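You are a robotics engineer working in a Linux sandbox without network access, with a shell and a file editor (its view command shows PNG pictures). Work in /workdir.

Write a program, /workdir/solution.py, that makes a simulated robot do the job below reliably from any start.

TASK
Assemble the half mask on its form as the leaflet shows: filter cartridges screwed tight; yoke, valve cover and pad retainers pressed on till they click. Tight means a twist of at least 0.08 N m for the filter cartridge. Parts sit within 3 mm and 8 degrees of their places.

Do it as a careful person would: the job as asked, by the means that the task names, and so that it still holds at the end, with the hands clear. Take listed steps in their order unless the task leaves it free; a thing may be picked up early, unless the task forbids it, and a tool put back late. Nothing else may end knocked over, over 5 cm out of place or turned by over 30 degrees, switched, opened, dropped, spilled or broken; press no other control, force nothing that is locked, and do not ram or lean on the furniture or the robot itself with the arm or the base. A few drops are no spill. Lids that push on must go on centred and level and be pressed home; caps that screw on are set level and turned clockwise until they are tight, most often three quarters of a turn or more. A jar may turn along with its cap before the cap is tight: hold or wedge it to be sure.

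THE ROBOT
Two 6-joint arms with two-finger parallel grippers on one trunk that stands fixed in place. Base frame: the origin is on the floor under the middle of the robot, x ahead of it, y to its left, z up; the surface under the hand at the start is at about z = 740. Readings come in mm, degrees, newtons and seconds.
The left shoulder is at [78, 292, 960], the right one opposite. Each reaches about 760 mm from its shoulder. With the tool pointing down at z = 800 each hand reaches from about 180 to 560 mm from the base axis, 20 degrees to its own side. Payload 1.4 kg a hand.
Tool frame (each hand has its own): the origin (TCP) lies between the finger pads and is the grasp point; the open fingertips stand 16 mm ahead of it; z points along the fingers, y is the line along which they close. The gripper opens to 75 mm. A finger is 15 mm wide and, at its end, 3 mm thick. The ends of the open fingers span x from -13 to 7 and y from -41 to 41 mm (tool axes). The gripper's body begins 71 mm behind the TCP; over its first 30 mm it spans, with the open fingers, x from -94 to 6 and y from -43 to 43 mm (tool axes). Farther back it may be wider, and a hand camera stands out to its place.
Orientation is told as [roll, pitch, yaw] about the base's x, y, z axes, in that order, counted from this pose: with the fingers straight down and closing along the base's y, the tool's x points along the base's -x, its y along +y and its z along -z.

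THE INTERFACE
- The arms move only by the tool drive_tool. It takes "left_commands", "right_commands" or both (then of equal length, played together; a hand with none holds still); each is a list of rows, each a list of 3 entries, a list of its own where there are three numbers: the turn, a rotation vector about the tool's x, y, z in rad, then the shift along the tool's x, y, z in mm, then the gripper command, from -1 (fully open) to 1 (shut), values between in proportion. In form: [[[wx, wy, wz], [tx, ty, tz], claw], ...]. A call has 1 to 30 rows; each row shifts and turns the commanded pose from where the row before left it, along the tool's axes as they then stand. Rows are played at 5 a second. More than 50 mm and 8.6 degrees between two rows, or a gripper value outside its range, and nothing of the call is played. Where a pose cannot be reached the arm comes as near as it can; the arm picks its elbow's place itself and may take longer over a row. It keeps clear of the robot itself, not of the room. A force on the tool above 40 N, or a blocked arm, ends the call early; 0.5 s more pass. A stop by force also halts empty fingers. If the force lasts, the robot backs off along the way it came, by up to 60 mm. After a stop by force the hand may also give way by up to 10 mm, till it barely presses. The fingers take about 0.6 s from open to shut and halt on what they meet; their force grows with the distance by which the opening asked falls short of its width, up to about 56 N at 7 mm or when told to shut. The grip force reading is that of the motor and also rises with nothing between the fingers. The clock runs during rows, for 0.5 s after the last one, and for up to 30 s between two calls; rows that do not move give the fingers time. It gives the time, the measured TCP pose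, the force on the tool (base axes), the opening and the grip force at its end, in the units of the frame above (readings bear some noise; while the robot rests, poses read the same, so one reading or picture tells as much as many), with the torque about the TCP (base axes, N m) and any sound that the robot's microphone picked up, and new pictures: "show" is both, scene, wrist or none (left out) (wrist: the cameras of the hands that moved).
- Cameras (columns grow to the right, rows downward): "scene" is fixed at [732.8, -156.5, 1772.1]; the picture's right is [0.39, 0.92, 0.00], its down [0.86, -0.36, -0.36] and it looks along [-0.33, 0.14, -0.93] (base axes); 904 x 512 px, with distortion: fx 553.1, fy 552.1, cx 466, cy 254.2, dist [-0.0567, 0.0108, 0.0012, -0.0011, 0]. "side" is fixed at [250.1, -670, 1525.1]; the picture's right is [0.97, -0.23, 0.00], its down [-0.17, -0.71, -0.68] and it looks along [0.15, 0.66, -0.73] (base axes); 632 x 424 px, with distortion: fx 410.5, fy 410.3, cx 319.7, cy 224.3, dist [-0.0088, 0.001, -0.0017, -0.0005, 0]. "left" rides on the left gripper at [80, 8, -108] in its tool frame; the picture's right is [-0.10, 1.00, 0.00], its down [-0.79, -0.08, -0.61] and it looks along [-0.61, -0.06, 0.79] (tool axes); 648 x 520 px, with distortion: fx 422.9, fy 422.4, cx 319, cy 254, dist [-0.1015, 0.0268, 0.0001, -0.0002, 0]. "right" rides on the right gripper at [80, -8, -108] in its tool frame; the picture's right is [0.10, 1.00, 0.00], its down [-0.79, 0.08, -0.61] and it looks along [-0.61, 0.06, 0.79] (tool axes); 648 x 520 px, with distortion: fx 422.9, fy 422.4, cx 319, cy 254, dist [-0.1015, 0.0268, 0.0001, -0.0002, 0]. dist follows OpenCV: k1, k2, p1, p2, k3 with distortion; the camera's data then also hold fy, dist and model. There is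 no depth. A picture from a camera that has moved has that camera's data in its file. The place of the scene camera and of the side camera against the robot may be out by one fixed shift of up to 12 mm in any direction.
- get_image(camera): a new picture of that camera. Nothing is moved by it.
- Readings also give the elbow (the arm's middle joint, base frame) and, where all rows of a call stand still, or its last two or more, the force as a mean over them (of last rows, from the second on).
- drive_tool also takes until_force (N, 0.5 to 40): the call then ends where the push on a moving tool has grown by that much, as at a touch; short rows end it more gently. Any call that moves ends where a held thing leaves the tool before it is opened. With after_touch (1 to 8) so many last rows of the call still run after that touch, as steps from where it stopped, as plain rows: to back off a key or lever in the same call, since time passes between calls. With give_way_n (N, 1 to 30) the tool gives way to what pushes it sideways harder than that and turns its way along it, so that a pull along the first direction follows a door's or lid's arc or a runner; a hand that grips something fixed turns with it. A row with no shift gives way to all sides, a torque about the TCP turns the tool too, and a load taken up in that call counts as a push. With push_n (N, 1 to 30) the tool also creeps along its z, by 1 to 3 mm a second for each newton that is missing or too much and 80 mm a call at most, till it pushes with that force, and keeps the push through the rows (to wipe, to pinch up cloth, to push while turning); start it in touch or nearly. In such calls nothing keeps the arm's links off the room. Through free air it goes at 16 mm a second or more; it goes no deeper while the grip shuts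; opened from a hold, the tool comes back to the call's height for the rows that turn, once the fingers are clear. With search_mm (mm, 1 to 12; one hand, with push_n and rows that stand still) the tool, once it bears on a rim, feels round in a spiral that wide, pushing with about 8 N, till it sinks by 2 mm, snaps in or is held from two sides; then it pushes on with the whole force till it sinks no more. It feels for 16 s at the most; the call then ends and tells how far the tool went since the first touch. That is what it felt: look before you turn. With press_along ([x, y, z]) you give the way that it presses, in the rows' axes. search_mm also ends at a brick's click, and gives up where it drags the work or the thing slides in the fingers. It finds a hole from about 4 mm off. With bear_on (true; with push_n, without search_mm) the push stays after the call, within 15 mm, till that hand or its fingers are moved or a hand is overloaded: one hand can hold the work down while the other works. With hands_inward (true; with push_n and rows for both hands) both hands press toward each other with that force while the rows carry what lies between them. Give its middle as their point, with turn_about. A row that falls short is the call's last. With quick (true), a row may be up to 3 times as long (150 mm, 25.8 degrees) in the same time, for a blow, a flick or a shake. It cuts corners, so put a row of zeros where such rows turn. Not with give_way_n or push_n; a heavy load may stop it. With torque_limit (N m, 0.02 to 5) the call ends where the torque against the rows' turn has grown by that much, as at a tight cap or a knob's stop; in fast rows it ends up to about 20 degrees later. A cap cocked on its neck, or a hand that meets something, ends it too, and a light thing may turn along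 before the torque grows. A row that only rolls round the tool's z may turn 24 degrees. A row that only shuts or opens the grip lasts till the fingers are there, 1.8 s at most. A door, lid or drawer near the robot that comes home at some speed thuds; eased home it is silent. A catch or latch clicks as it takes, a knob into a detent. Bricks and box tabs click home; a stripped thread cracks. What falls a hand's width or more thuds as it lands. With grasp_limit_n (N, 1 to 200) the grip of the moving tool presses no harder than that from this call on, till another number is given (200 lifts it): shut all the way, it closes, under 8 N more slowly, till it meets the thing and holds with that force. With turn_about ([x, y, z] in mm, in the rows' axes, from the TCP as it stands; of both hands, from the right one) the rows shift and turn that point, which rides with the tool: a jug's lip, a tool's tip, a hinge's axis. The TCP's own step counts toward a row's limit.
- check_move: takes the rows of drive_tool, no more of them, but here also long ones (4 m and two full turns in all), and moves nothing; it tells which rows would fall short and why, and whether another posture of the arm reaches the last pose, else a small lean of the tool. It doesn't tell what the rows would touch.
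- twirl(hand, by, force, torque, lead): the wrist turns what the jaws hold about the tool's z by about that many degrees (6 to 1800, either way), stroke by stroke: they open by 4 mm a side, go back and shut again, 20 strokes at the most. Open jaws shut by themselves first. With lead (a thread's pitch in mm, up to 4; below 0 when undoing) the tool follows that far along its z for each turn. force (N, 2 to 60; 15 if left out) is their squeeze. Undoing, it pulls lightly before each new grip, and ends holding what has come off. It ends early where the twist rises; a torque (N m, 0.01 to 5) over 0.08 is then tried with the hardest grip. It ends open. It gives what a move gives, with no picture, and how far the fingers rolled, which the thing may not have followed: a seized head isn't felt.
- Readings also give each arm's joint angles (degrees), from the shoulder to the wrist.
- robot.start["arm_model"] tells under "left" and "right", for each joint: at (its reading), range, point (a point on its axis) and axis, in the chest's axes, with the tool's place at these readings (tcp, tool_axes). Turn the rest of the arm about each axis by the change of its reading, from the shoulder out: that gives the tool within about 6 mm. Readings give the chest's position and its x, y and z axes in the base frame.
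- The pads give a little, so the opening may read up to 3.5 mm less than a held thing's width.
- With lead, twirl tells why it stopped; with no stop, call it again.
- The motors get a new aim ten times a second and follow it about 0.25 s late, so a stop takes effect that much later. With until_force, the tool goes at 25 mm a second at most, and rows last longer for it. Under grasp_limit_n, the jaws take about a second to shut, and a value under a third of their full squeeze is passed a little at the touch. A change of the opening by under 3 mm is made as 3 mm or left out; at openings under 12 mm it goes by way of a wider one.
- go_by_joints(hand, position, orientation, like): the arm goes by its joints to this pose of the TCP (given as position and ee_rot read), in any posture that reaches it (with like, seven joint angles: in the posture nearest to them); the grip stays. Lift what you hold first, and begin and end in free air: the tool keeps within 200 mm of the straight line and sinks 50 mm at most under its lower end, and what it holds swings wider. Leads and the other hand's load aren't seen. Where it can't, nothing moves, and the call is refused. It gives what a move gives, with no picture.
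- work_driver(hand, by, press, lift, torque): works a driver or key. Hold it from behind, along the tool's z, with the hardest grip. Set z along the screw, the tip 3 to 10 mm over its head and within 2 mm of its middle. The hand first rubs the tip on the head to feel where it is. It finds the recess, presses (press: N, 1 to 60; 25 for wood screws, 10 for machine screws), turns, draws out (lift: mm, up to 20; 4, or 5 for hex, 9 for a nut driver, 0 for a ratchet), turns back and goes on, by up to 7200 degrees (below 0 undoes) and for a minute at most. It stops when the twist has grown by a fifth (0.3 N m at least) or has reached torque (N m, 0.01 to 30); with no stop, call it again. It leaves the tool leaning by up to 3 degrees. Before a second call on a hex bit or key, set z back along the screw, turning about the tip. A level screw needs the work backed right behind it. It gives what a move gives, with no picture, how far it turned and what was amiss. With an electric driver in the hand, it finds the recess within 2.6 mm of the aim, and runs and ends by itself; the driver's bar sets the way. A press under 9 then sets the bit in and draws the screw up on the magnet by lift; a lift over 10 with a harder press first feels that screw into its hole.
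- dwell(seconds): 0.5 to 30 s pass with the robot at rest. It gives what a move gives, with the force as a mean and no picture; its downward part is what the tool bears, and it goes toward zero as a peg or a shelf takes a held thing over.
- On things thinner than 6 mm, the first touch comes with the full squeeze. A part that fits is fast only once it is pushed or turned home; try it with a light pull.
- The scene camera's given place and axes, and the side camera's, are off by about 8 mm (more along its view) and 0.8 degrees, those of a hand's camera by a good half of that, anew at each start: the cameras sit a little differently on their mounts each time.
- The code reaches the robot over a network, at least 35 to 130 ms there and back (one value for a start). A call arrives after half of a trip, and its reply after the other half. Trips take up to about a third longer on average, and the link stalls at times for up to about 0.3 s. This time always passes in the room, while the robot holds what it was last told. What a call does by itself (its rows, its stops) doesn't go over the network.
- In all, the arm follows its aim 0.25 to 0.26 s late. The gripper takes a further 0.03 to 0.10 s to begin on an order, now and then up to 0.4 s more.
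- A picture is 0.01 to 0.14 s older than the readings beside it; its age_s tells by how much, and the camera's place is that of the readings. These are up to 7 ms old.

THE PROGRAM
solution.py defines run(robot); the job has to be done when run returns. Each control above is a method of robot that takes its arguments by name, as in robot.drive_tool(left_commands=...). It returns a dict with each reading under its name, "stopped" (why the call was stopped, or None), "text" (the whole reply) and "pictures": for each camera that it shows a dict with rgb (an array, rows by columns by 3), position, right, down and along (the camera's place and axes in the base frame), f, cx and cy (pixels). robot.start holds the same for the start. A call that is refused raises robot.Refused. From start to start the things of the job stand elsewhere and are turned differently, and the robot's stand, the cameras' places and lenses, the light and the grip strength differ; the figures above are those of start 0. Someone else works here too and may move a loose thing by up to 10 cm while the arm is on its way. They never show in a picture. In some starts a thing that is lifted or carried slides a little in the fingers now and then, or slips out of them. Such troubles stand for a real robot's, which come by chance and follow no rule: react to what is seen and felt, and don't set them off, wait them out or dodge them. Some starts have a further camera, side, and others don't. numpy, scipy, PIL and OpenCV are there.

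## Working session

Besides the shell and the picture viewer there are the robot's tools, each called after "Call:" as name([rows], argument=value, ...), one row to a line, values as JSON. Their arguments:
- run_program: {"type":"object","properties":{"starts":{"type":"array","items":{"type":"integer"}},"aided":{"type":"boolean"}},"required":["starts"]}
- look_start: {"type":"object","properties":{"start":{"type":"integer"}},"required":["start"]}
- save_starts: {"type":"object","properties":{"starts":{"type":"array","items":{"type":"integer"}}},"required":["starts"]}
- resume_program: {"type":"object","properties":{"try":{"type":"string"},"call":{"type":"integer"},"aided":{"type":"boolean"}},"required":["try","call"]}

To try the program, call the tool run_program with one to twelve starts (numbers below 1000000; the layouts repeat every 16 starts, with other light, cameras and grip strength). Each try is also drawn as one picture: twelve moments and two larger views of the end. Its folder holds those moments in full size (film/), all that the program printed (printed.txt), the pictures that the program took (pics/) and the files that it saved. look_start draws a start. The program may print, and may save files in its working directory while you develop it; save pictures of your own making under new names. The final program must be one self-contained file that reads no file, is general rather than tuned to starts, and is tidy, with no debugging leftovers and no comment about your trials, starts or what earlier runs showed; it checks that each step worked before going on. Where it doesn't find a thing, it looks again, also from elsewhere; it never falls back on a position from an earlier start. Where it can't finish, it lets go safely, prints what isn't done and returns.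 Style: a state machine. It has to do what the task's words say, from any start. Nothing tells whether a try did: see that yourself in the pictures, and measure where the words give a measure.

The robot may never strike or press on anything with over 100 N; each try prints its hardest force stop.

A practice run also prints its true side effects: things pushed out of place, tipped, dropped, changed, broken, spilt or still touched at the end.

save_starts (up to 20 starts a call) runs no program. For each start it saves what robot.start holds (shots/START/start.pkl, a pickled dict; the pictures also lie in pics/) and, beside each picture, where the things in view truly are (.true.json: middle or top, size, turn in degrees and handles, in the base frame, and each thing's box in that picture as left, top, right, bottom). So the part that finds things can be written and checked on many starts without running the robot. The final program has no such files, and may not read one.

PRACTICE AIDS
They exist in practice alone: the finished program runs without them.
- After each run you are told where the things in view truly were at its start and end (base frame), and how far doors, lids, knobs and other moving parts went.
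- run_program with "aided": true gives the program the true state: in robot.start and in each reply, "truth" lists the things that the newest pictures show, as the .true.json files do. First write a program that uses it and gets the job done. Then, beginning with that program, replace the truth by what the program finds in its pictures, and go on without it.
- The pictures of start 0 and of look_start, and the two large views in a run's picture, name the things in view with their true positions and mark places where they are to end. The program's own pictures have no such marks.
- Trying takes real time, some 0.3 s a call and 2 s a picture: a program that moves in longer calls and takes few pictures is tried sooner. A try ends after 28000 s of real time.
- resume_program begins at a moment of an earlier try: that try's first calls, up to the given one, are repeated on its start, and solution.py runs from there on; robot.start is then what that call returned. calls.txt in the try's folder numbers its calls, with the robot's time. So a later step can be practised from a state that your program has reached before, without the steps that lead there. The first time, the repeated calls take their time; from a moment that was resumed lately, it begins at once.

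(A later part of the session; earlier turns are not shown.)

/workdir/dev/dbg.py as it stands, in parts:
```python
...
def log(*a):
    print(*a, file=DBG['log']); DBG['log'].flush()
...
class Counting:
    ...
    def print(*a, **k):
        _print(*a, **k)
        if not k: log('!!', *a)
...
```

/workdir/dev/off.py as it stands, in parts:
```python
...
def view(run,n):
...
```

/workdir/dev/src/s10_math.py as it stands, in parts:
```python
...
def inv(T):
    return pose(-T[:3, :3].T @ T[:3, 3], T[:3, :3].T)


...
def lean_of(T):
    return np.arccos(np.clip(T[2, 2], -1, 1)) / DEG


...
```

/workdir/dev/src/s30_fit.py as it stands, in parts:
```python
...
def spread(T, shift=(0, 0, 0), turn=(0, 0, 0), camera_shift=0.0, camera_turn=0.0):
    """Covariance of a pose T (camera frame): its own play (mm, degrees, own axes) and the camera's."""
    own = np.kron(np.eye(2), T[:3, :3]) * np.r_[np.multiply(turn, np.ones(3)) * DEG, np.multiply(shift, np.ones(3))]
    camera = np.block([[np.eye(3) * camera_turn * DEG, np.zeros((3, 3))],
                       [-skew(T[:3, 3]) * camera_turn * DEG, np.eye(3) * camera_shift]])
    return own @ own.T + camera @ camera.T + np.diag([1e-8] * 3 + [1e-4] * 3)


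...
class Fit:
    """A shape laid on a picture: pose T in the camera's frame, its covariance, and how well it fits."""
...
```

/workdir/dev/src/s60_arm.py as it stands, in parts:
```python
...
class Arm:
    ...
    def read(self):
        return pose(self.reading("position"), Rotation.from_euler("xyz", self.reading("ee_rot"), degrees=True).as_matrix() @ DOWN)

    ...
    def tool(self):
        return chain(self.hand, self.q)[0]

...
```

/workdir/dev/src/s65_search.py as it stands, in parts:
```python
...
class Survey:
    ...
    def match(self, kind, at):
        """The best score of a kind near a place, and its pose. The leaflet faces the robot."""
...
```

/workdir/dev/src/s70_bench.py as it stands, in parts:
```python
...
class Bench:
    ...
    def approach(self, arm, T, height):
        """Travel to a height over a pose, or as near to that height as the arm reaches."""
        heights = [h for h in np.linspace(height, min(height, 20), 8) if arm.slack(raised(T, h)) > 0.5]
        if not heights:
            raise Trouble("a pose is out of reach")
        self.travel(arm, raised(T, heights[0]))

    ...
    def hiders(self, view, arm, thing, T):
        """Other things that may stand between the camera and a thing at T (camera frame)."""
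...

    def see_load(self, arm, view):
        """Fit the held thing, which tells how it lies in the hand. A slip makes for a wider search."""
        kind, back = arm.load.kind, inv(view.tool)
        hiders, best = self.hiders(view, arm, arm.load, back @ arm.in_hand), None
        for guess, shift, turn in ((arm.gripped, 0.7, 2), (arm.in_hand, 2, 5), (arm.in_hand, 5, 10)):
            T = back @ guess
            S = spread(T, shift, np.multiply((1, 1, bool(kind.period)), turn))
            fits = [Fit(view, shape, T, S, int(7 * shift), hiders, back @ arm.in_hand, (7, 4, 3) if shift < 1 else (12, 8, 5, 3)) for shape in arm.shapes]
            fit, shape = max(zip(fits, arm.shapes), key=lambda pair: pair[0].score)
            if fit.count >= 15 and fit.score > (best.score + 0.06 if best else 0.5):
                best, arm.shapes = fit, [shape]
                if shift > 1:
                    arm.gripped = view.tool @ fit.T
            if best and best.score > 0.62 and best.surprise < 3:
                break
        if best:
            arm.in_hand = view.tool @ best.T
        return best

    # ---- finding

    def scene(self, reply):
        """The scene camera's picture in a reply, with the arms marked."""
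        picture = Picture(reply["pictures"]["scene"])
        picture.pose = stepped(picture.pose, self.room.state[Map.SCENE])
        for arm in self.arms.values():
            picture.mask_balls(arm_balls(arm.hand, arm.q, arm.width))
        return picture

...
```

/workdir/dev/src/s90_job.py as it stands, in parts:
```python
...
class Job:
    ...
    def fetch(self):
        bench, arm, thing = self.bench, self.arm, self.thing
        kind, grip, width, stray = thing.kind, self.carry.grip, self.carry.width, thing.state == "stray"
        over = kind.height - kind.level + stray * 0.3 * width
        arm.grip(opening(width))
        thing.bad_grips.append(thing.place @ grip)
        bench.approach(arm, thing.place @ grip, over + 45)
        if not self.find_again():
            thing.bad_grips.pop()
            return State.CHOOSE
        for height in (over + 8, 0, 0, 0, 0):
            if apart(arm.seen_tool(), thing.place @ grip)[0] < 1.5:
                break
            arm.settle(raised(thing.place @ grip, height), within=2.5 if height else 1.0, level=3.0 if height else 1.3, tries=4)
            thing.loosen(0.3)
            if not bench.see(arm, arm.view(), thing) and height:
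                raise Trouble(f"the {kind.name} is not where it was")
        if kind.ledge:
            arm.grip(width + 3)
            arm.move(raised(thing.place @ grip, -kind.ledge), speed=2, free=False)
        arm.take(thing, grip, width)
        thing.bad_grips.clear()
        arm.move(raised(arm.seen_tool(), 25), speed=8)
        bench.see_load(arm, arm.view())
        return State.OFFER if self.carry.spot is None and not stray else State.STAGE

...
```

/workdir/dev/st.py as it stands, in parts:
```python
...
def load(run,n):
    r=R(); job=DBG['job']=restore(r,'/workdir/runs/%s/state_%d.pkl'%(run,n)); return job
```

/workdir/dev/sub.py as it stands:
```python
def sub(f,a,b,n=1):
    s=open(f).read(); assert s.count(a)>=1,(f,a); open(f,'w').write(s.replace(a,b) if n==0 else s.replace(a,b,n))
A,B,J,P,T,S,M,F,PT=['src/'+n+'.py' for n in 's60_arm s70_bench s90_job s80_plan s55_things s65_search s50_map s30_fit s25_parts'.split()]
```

View /tmp/v1.png

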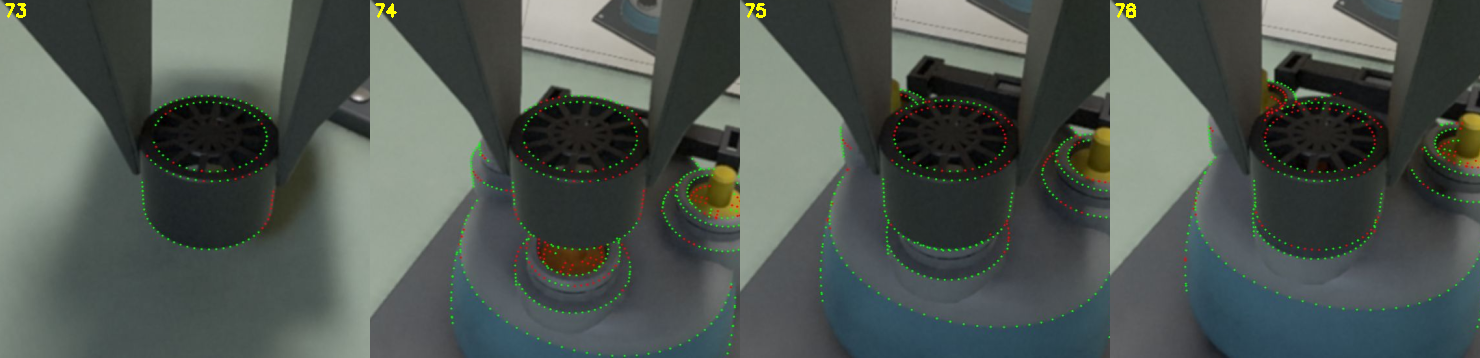

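View /tmp/v.png

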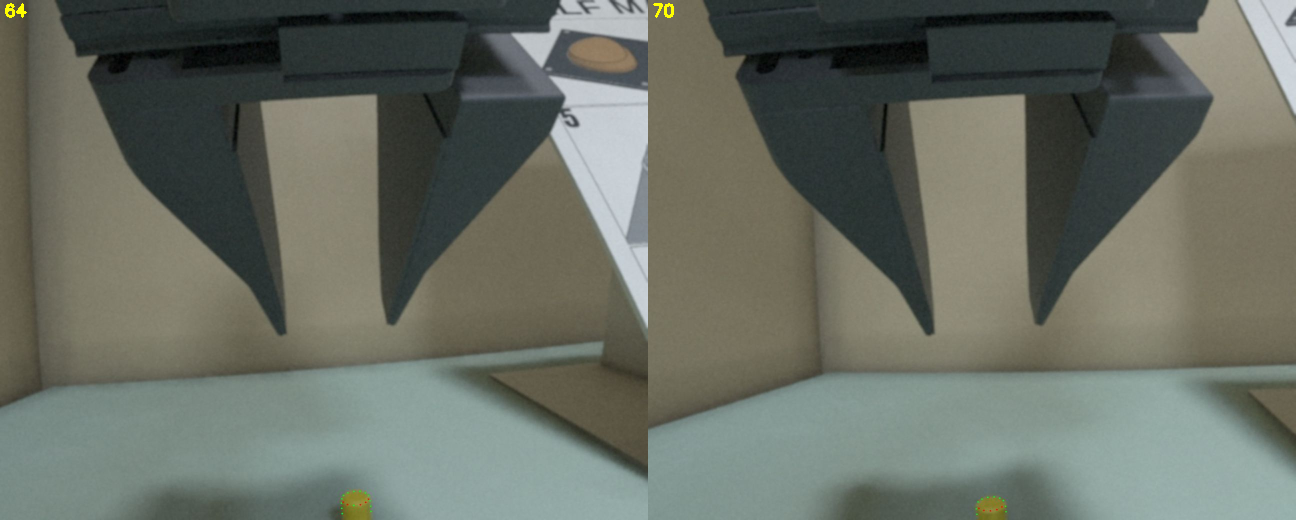

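```bash
cd /workdir/dev; cat > y8.py <<'E'
import glob,re,pickle,numpy as np
N={'facepiece':'mask facepiece','inlet valve':'inlet valve','outlet valve':'outlet valve','dust pad':'dust pad','valve cover':'valve cover','yoke':'strap yoke','cartridge':'filter cartridge','retainer':'pad retainer'}
ZF={'facepiece':783,'yoke':808,'inlet valve':820,'outlet valve':820,'valve cover':821,'cartridge':827,'dust pad':844,'retainer':845}
errs={}
for d in sorted(glob.glob('/workdir/runs/0[56]*')):
    if d.split('/')[-1][:3] not in ('052','059','060'): continue
    L=open(d+'/log.txt').read().split('\n'); prev=None
    for i,l in enumerate(L):
        m=re.match(r'\s+v(\d+) load (.*?) (OK|FAIL) s ([\d.]+) n (\d+) sur ([\d.]+) moved \[(.*?)\] \[(.*?)\]',l)
        if not m: continue
        mv=np.array(m[7].split(),float); s=re.match(r'\s+sight \[(.*?)\]',L[i+1]); e=None
        if s:
            sg=np.array(s[1].split(),float); T=pickle.load(open(d+'/v%s.pkl'%m[1],'rb'))['truth'] or []
            c=[t['centre'] for t in T if t['name']==N[m[2]] and t['centre'][2]>768]
            if c: e=sg[2]-(max(c,key=lambda c:c[2])[2]-ZF[m[2]]); errs.setdefault(m[2],[]).append((e,d[-12:],m[1]))
        if np.linalg.norm(mv)>2.4: print(d[-12:],m[1],m[2],'s',m[4],'prev',prev,'sur',m[6],mv,m[8],'ez',None if e is None else round(e,1))
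        prev=m[4]
for k,v in errs.items():
    e=np.array([x[0] for x in v]); print(k,len(e),'mean %.2f sd %.2f'%(np.median(e),e.std()),[(round(a,1),b,c) for a,b,c in v if abs(a-np.median(e))>2.5][:8])
E
python y8.py | cut -c1-330
```

```text
052_start108 109 dust pad s 0.87 prev 0.81 sur 3.7 [-2.1  0.  -1.4]  0.3  1.  -0.2 ez None
052_start109 010 facepiece s 0.63 prev 0.68 sur 3.2 [ 2.3 -0.2  1.8]  0.5  2.3 -0.3 ez None
052_start111 067 valve cover s 0.92 prev 0.71 sur 3.5 [-2.4  0.1 -0.5] -0.1  1.3  0.1 ez None
052_start111 076 valve cover s 0.65 prev 0.68 sur 1.7 [ 2.1 -0.2 -2.5]  0.5  0.2 -0.2 ez 1.1
052_start112 102 dust pad s 0.73 prev 0.88 sur 3.8 [ 2.6 -0.   0.7]  0.1 -0.6 -0.1 ez None
052_start112 136 retainer s 0.80 prev 0.39 sur 2.1 [2.1 0.  3.6] -0.1 -0.1  0.1 ez None
052_start113 046 inlet valve s 0.86 prev 0.83 sur 3.8 [-2.4  0.1 -1.3]  0.3 -0.  -0.2 ez None
052_start114 051 inlet valve s 0.87 prev 0.72 sur 1.5 [-2.4  0.1 -1.9]  0.1 -1.1 -0.  ez None
052_start114 138 retainer s 0.80 prev 0.79 sur 3.9 [-2.2 -0.1 -1.7]  0.2 -0.1 -0.1 ez None
052_start115 128 dust pad s 0.91 prev 0.91 sur 4.0 [-2.4 -0.2 -1.3]  0.1  0.5 -0.  ez None
052_start116 136 retainer s 0.97 prev 0.71 sur 1.3 [-2.6 -0.1 -0.8]  0.1  0.2 -0.1 ez None
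052_start117 089 cartridge s 0.81 prev 0.88 sur 3.6 [-2.2 -0.  -1.2]  0.1  0.1 -0.1 ez None
052_start117 119 dust pad s 0.85 prev 0.80 sur 3.7 [-2.2 -0.1 -1.2] -1.5  0.5  1.  ez None
052_start117 155 retainer s 0.88 prev 0.80 sur 4.5 [-3.   0.  -1.1]  0.1 -0.5 -0.  ez None
052_start118 125 retainer s 0.80 prev 0.77 sur 3.1 [ 1.8 -0.   5.7]  0.  -3.8 -0.  ez -0.9
052_start119 009 facepiece s 0.53 prev None sur 0.6 [-1.2  0.   2.6] -0.8 -2.3 -0.2 ez None
052_start119 041 outlet valve s 0.81 prev 0.77 sur 3.7 [-2.2  0.1 -1.4]  0.4  0.7 -0.3 ez None
052_start119 109 cartridge s 0.87 prev 0.87 sur 2.9 [0.3 0.1 5.8] -0.1 -2.3  0.  ez 1.9
052_start119 149 retainer s 0.79 prev 0.83 sur 4.0 [-2.3 -0.1 -1.5]  0.1 -0.2 -0.1 ez None
059_start144 108 dust pad s 0.75 prev 0.76 sur 2.6 [-1.5 -0.  -4.9] -0.2  0.5  0.1 ez None
059_start145 011 inlet valve s 0.91 prev None sur 2.5 [-4.5 -0.1 -1.8]  0.3 -1.5 -0.4 ez None
059_start146 068 valve cover s 0.60 prev 0.87 sur 2.3 [ 4.6 -0.2 -0.3]  0.3 -1.5 -0.2 ez -2.5
059_start147 077 valve cover s 0.86 prev 0.71 sur 1.5 [-2.3  0.3 -1.9] -0.8 -0.2  0.3 ez None
059_start147 089 cartridge s 0.83 prev 0.85 sur 3.5 [-2.1 -0.1 -1.3]  0.2  0.  -0.1 ez None
059_start148 158 retainer s 0.82 prev 0.76 sur 2.7 [ 1.4 -1.4 -5.1]  0.1 -0.3 -0.1 ez None
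059_start152 015 facepiece s 0.72 prev 0.69 sur 1.6 [ 2.9 -0.   1.3] -0.3  0.2 -0.3 ez None
059_start153 060 inlet valve s 0.85 prev 0.66 sur 3.8 [-2.3  0.1 -1.3]  0.2  0.1 -0.1 ez None
059_start153 121 dust pad s 0.84 prev 0.84 sur 1.8 [-1.1 -0.  -3.5]  0.4  0.5 -0.3 ez None
059_start156 039 outlet valve s 0.83 prev 0.77 sur 3.8 [-2.3  0.  -1.3] -0.1  1.   0.1 ez None
059_start157 013 facepiece s 0.70 prev 0.75 sur 7.6 [ 3.  -0.2  2.6]  0.5  3.  -0.4 ez None
059_start157 040 outlet valve s 0.89 prev 0.85 sur 0.7 [ 1.5  0.2 -3. ] -0.5  0.7  0.4 ez 2.3
059_start157 158 retainer s 0.81 prev 0.77 sur 2.2 [2.  0.1 3.6] -0.2 -2.9  0.1 ez -0.2
059_start159 159 dust pad s 0.86 prev 0.85 sur 4.1 [-2. -0. -2.] -0.1  0.   0.1 ez None
059_start159 160 dust pad s 0.91 prev 0.86 sur 1.4 [ 1.4 -0.1 -2.3] -0.1  0.9  0.1 ez 0.3
060_start161 010 inlet valve s 0.82 prev None sur 2.0 [-3.8  0.3 -1. ] -0.4 -2.   0.5 ez None
060_start162 010 facepiece s 0.79 prev 0.75 sur 1.3 [ 5.3  0.1 -3.1] -0.1  5.2  0.2 ez None
060_start162 135 retainer s 0.83 prev 0.88 sur 3.7 [-2.4 -0.1 -1. ]  0.1 -0.  -0.1 ez None
060_start162 136 retainer s 0.76 prev 0.83 sur 3.0 [1.2 0.1 2.7] -0.2 -0.3  0.1 ez 0.2
060_start166 010 facepiece s 0.63 prev 0.69 sur 5.7 [ 2.9  0.6 -0.6] 0.1 1.7 1.3 ez 0.5
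060_start167 083 cartridge s 0.86 prev 0.88 sur 3.6 [ 3.5 -0.3  6.2]  0.4  0.  -0.2 ez 0.9
060_start168 145 retainer s 0.76 prev 0.74 sur 1.7 [-0.5  0.  -3. ]  0.4  3.6 -0.3 ez -1.8
060_start169 018 facepiece s 0.71 prev 0.72 sur 5.3 [ 3.2 -0.2 -0.1]  0.1  2.4 -0.5 ez 0.5
060_start169 062 inlet valve s 0.87 prev 0.72 sur 1.8 [-3.   0.3 -1.9] -0.1 -1.4  0.  ez None
060_start169 157 dust pad s 0.50 prev 0.67 sur 0.6 [ 2.  -1.9 -1.3] -0.1  0.3  0.1 ez None
060_start171 075 valve cover s 0.66 prev 0.67 sur 2.3 [-1.2  0.5  4.3] -0.2  2.5  0.1 ez -3.8
060_start171 121 cartridge s 0.88 prev 0.90 sur 3.2 [ 2.3 -0.1  6.1]  0.2 -0.3 -0.1 ez 1.2
facepiece 116 mean 0.35 sd 0.44 []
yoke 147 mean 0.63 sd 0.39 []
outlet valve 175 mean 0.10 sd 0.69 [(np.float64(2.8), '059_start157', '042'), (np.float64(2.8), '059_start157', '044'), (np.float64(2.8), '059_start157', '052')]
inlet valve 291 mean 0.03 sd 0.60 [(np.float64(2.5), '060_start175', '062')]
valve cover 139 mean 0.00 sd 0.95 [(np.float64(-2.9), '052_start119', '077'), (np.float64(-2.8), '052_start119', '078'), (np.float64(-2.6), '052_start119', '079'), (np.float64(-3.8), '060_start171', '075'), (np.float64(-4.0), '060_start171', '076'), (np.float64(-4.1), '060_start171', '077'), (np.float64(-4.0), '060_start171', '0
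cartridge 233 mean 1.30 sd 0.40 []
dust pad 289 mean -0.28 sd 0.78 [(np.float64(-2.8), '060_start163', '130')]
retainer 326 mean -0.63 sd 0.60 [(np.float64(-3.9), '052_start111', '165'), (np.float64(-4.7), '052_start115', '149')]
```

```bash
cd /workdir/dev; cat off.py
```

```text
# offline replay of a saved view: from off import *; b,a,v = view('038_start1', 0)
import glob,pickle,json,sys,os,time,cv2,numpy as np
exec(''.join(open(f).read() for f in sorted(glob.glob('/workdir/dev/src/s*.py'))))
np.set_printoptions(suppress=True, precision=2, linewidth=220)
KINDS={k.name:k for k in list(globals().values()) if isinstance(k,Kind)}
class R:
    start=pickle.load(open('/workdir/shots/0/start.pkl','rb')); Refused=RuntimeError
def view(run,n):
    d=pickle.load(open('/workdir/runs/%s/v%03d.pkl'%(run,n),'rb'))
    f=[p for p in sorted(glob.glob('/workdir/runs/%s/pics/*.png'%run),key=lambda p:int(os.path.basename(p).split('_')[0])) if ('left' in p or 'right' in p) and '/000_' not in p][n]
    data=dict(d['data'],rgb=cv2.imread(f)[:,:,::-1]); job=Job(R); b=job.bench
    b.room.state,b.room.cover=d['room'][0].copy(),d['room'][1].astype(float)
    for t,(_,st) in zip(b.things,d['things']): t.state=st
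    a=b.arms[d['hand']]; a.eye=d['eye']; v=Picture(data); v.hand=d['hand']; read=v.pose@inv(d.get('mount',a.mount)); v.q=joints_for(v.hand,read); v.mask_hand(a.eye,d['width'])
    a.readings.update({v.hand+'_position':read[:3,3],v.hand+'_ee_rot':Rotation.from_matrix(read[:3,:3]@DOWN.T).as_euler('xyz',degrees=True),v.hand+'_grip_width':d['width']})
    a.drift=d['tool']@inv(a.tool); a.in_hand,a.gripped=d['in_hand'],d['gripped']
    if d['load']:
        a.load=b.all(KINDS[d['load']],'held')[0]; a.shapes=[a.load.kind.shape.squashed(a.in_hand[1,:3],s) for s in np.arange(1,.999-a.load.kind.softness,-.025)]
    v.truth=d['truth']; v.job=job
    return b,a,v
def show(v,fits,crop=None,z=2):
    im=cv2.resize((255*(v.rgb/255).clip(0,1)**.7).astype(np.uint8),None,fx=z,fy=z,interpolation=cv2.INTER_CUBIC)
    for f in fits:
        if f and f.count:
            for q,h in zip(f.outline.pixels,f.hits): cv2.circle(im,tuple(np.rint(((q+.5)*z-.5)*4).astype(int)),4,(0,255,0) if h>.5 else (255,0,0),-1,cv2.LINE_AA,2)
    im=im[::-1,::-1]
    return im if crop is None else im[crop[1]*z//2:crop[3]*z//2,crop[0]*z//2:crop[2]*z//2]
```

```bash
cd /workdir/dev; cat > y9.py <<'E'
from off import *
for run,n in (('060_start171',75),('059_start146',68),('052_start119',77),('052_start119',76),('052_start111',76),('060_start171',121),('060_start167',83),('052_start118',125),('059_start157',158),('059_start157',40),('060_start168',145),('059_start144',108),('059_start148',158),('060_start162',10)):
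    b,arm,v=view(run,n); kind=arm.load.kind; back=inv(v.tool); hiders=b.hiders(v,arm,arm.load,back@arm.in_hand); out=[]
    for guess,shift,turn in ((arm.gripped,0.7,2),(arm.in_hand,2,5),(arm.in_hand,5,10)):
        T=back@guess; S=spread(T,shift,np.multiply((1,1,bool(kind.period)),turn))
        fit=max([Fit(v,sh,T,S,int(7*shift),hiders,back@arm.in_hand,(7,4,3) if shift<1 else (12,8,5,3)) for sh in arm.shapes],key=lambda f:f.score)
        out.append('%.2f sur %.1f d %.1f %s'%(fit.score,getattr(fit,'surprise',0),np.linalg.norm(fit.T[:3,3])-np.linalg.norm((back@arm.in_hand)[:3,3]),((v.tool@fit.T)[:3,3]-arm.in_hand[:3,3]).round(1)))
    print(run[4:],n,kind.name,' | '.join(out))
E
python y9.py
```

```text
start171 75 valve cover 0.60 sur 1.1 d -0.3 [ 0.2 -0.1 -0.3] | 0.66 sur 2.3 d 4.4 [-1.2  0.5  4.3] | 0.68 sur 1.1 d 5.1 [-1.5  0.6  4.9]
start146 68 valve cover 0.51 sur 3.3 d 0.8 [0.3 0.1 1.1] | 0.60 sur 2.3 d -2.3 [ 4.6 -0.2 -0.3] | 0.61 sur 1.0 d -2.9 [ 4.9 -0.2 -0.8]
start119 77 valve cover 0.69 sur 2.3 d 1.9 [-0.1  0.1  2.2] | 0.67 sur 1.2 d -2.2 [ 0.5 -0.1 -2.2] | 0.64 sur 0.7 d -3.1 [ 0.8 -0.2 -3.1]
start119 76 valve cover 0.76 sur 1.9 d -1.9 [ 0.1 -0.1 -2.2] | 0.77 sur 1.4 d -2.2 [ 0.2 -0.1 -2.4] | 0.77 sur 0.6 d -2.3 [ 0.3 -0.1 -2.5]
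start111 76 valve cover 0.56 sur 2.2 d -1.7 [ 1.2 -0.2 -1.3] | 0.65 sur 1.7 d -3.2 [ 2.1 -0.2 -2.5] | 0.67 sur 0.7 d -3.6 [ 2.3 -0.2 -2.8]
start171 121 cartridge 0.32 sur 2.0 d -0.2 [1.2 0.6 0.3] | 0.88 sur 3.2 d 4.5 [ 2.3 -0.1  6.1] | 0.88 sur 1.3 d 4.6 [ 2.2 -0.1  6.1]
start167 83 cartridge 0.28 sur 2.4 d -0.5 [ 2.  -0.2  0.3] | 0.86 sur 3.6 d 4.5 [ 3.5 -0.3  6.2] | 0.86 sur 1.4 d 4.5 [ 3.4 -0.3  6.3]
start118 125 retainer 0.46 sur 4.1 d 1.3 [ 0.7 -0.1  1.9] | 0.80 sur 3.1 d 4.2 [ 1.8 -0.   5.7] | 0.80 sur 1.3 d 4.4 [ 1.7 -0.   5.9]
start157 158 retainer 0.49 sur 2.1 d 1.0 [1.5 0.3 2. ] | 0.81 sur 2.2 d 2.2 [2.  0.1 3.6] | 0.81 sur 0.9 d 2.3 [1.9 0.1 3.8]
start157 40 outlet valve 0.84 sur 3.1 d 0.1 [-0.1 -0.   0.1] | 0.86 sur 0.6 d -1.2 [ 0.4  0.  -1.1] | 0.90 sur 1.1 d -5.3 [ 2.4  0.3 -4.7]
start168 145 retainer 0.62 sur 1.4 d 0.3 [-1.2  0.5 -0.4] | 0.76 sur 1.7 d -2.4 [-0.5  0.  -3. ] | 0.77 sur 0.8 d -3.0 [-0.2 -0.1 -3.6]
start144 108 dust pad 0.41 sur 4.1 d -0.3 [-1.9  0.2 -1.4] | 0.75 sur 2.6 d -3.5 [-1.5 -0.  -4.9] | 0.78 sur 1.3 d -5.2 [-0.6 -0.2 -6.3]
start148 158 retainer 0.49 sur 2.5 d -1.5 [ 0.  -0.1 -1.7] | 0.82 sur 2.7 d -5.2 [ 1.4 -1.4 -5.1] | 0.98 sur 0.2 d -0.2 [-0.8  0.1 -0.7]
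start162 10 facepiece 0.46 sur 0.8 d -0.3 [-0.4 -0.4 -0.5] | 0.50 sur 1.3 d -2.1 [ 1.6 -0.4 -2. ] | 0.79 sur 1.3 d -3.8 [ 5.3  0.1 -3.1]
```

```bash
cd /workdir/dev; python - <<'E'
from sub import *
s=open(B).read()
a=s.index('    def see_load(self, arm, view):'); b=s.index('    # ---- finding\n')
s=s[:a]+'''    def see_load(self, arm, view):
        """Fit the held thing, which tells how it lies in the hand. A poor fit makes for a wider search, as it may have slid;
        a slide along the line of sight, which a picture tells least well, has to fit much better."""
        kind, back, found = arm.load.kind, inv(view.tool), []
        before = back @ arm.in_hand
        hiders = self.hiders(view, arm, arm.load, before)
        for wide, (T, shift, turn) in enumerate(((back @ arm.gripped, 0.7, 2), (before, 2, 5), (before, 5, 10))):
            S = spread(T, shift, np.multiply((1, 1, bool(kind.period)), turn))
            fits = [Fit(view, shape, T, S, int(7 * shift), hiders, before, (12, 8, 5, 3) if wide else (7, 4, 3)) for shape in arm.shapes]
            fit, shape = max(zip(fits, arm.shapes), key=lambda pair: pair[0].score)
            if fit.count >= 15 and fit.score > 0.5:
                deeper = abs(np.linalg.norm(fit.T[:3, 3]) - np.linalg.norm(before[:3, 3]))
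                found.append((fit.score - 0.06 * wide - 0.025 * deeper, wide, fit, shape))
                if not wide and fit.score > 0.62 and fit.surprise < 3:
                    break
        if not found:
            return None
        _, wide, fit, shape = max(found, key=lambda option: option[0])
        arm.in_hand, arm.shapes = view.tool @ fit.T, [shape]
        if wide:
            arm.gripped = arm.in_hand
        return fit

'''+s[b:]
open(B,'w').write(s)
sub(J,'''        over = kind.height - kind.level + stray * 0.3 * width
''','''        over, flat = kind.height - kind.level + stray * 0.3 * width, np.clip(140 - lean_of(thing.place @ grip), 0, 18)
''')
sub(J,'bench.approach(arm, thing.place @ grip, over + 45)','bench.approach(arm, thing.place @ grip, over + 45 - flat)')
E
cat > y10.py <<'E'
from off import *
import random
runs=[os.path.basename(d) for d in sorted(glob.glob('/workdir/runs/060_*'))]
import re
cases=[('060_start171',75),('059_start146',68),('052_start111',76),('060_start171',121),('059_start157',40),('060_start168',145),('059_start144',108),('059_start148',158),('060_start162',10)]
for r in runs:
    for l in open('/workdir/runs/%s/log.txt'%r):
        m=re.match(r'\s+v(\d+) load (.*?) (OK|FAIL) s ([\d.]+) n (\d+) sur ([\d.]+)',l)
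        if m and (float(m[4])<=.62 or float(m[6])>=3): cases.append((r,int(m[1])))
print(len(cases))
for k,(run,n) in enumerate(cases):
    b,arm,v=view(run,n); old=arm.in_hand.copy(); f=b.see_load(arm,v)
    line=next(l for l in open('/workdir/runs/%s/log.txt'%run) if 'v%03d load'%n in l); was=np.array(re.search(r'moved \[(.*?)\]',line)[1].split(),float); now=(arm.in_hand-old)[:3,3]
    if k<9 or np.linalg.norm(was-now)>1.0: print(run[4:],n,arm.load.kind.name,f and round(f.score,2),now.round(1),'was',was,line.split(' s ')[1][:4])
E
time python y10.py
```

```text
57
start171 75 valve cover 0.6 [ 0.2 -0.1 -0.3] was [-1.2  0.5  4.3] 0.66
start146 68 valve cover 0.51 [0.3 0.1 1.1] was [ 4.6 -0.2 -0.3] 0.60
start111 76 valve cover 0.56 [ 1.2 -0.2 -1.3] was [ 2.1 -0.2 -2.5] 0.65
start171 121 cartridge 0.88 [ 2.3 -0.1  6.1] was [ 2.3 -0.1  6.1] 0.88
start157 40 outlet valve 0.84 [-0.1 -0.   0.1] was [ 1.5  0.2 -3. ] 0.89
start168 145 retainer 0.76 [-0.5  0.  -3. ] was [-0.5  0.  -3. ] 0.76
start144 108 dust pad 0.75 [-1.5 -0.  -4.9] was [-1.5 -0.  -4.9] 0.75
start148 158 retainer 0.98 [-0.8  0.1 -0.7] was [ 1.4 -1.4 -5.1] 0.82
start162 10 facepiece 0.79 [ 5.3  0.1 -3.1] was [ 5.3  0.1 -3.1] 0.79
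real	1m13.620s
user	1m11.332s
sys	0m2.571s
```

```bash
cd /workdir/dev; for m in black yapf autopep8 pyflakes ruff pylint flake8; do python -c "import $m" 2>/dev/null && echo have $m; done; cat src/* | awk '{n=length($0); if(n>100)a++; if(n>120)b++; if(n>130)c++; if(n>140)d++} END{print a,b,c,d}'; python --version; for d in ../runs/06[0]_* ../runs/059_*; do grep -E '^== c.* CHOOSE' $d/log.txt | sed -E 's/.*CHOOSE ([a-z ]+) (left|right|None).*/\1/' | uniq -c | sort -rn | head -1; done | sort -rn | head -4
```

```text
291 111 60 21
Python 3.13.15
      9 yoke
      7 dust pad
      6 retainer
      6 dust pad
```

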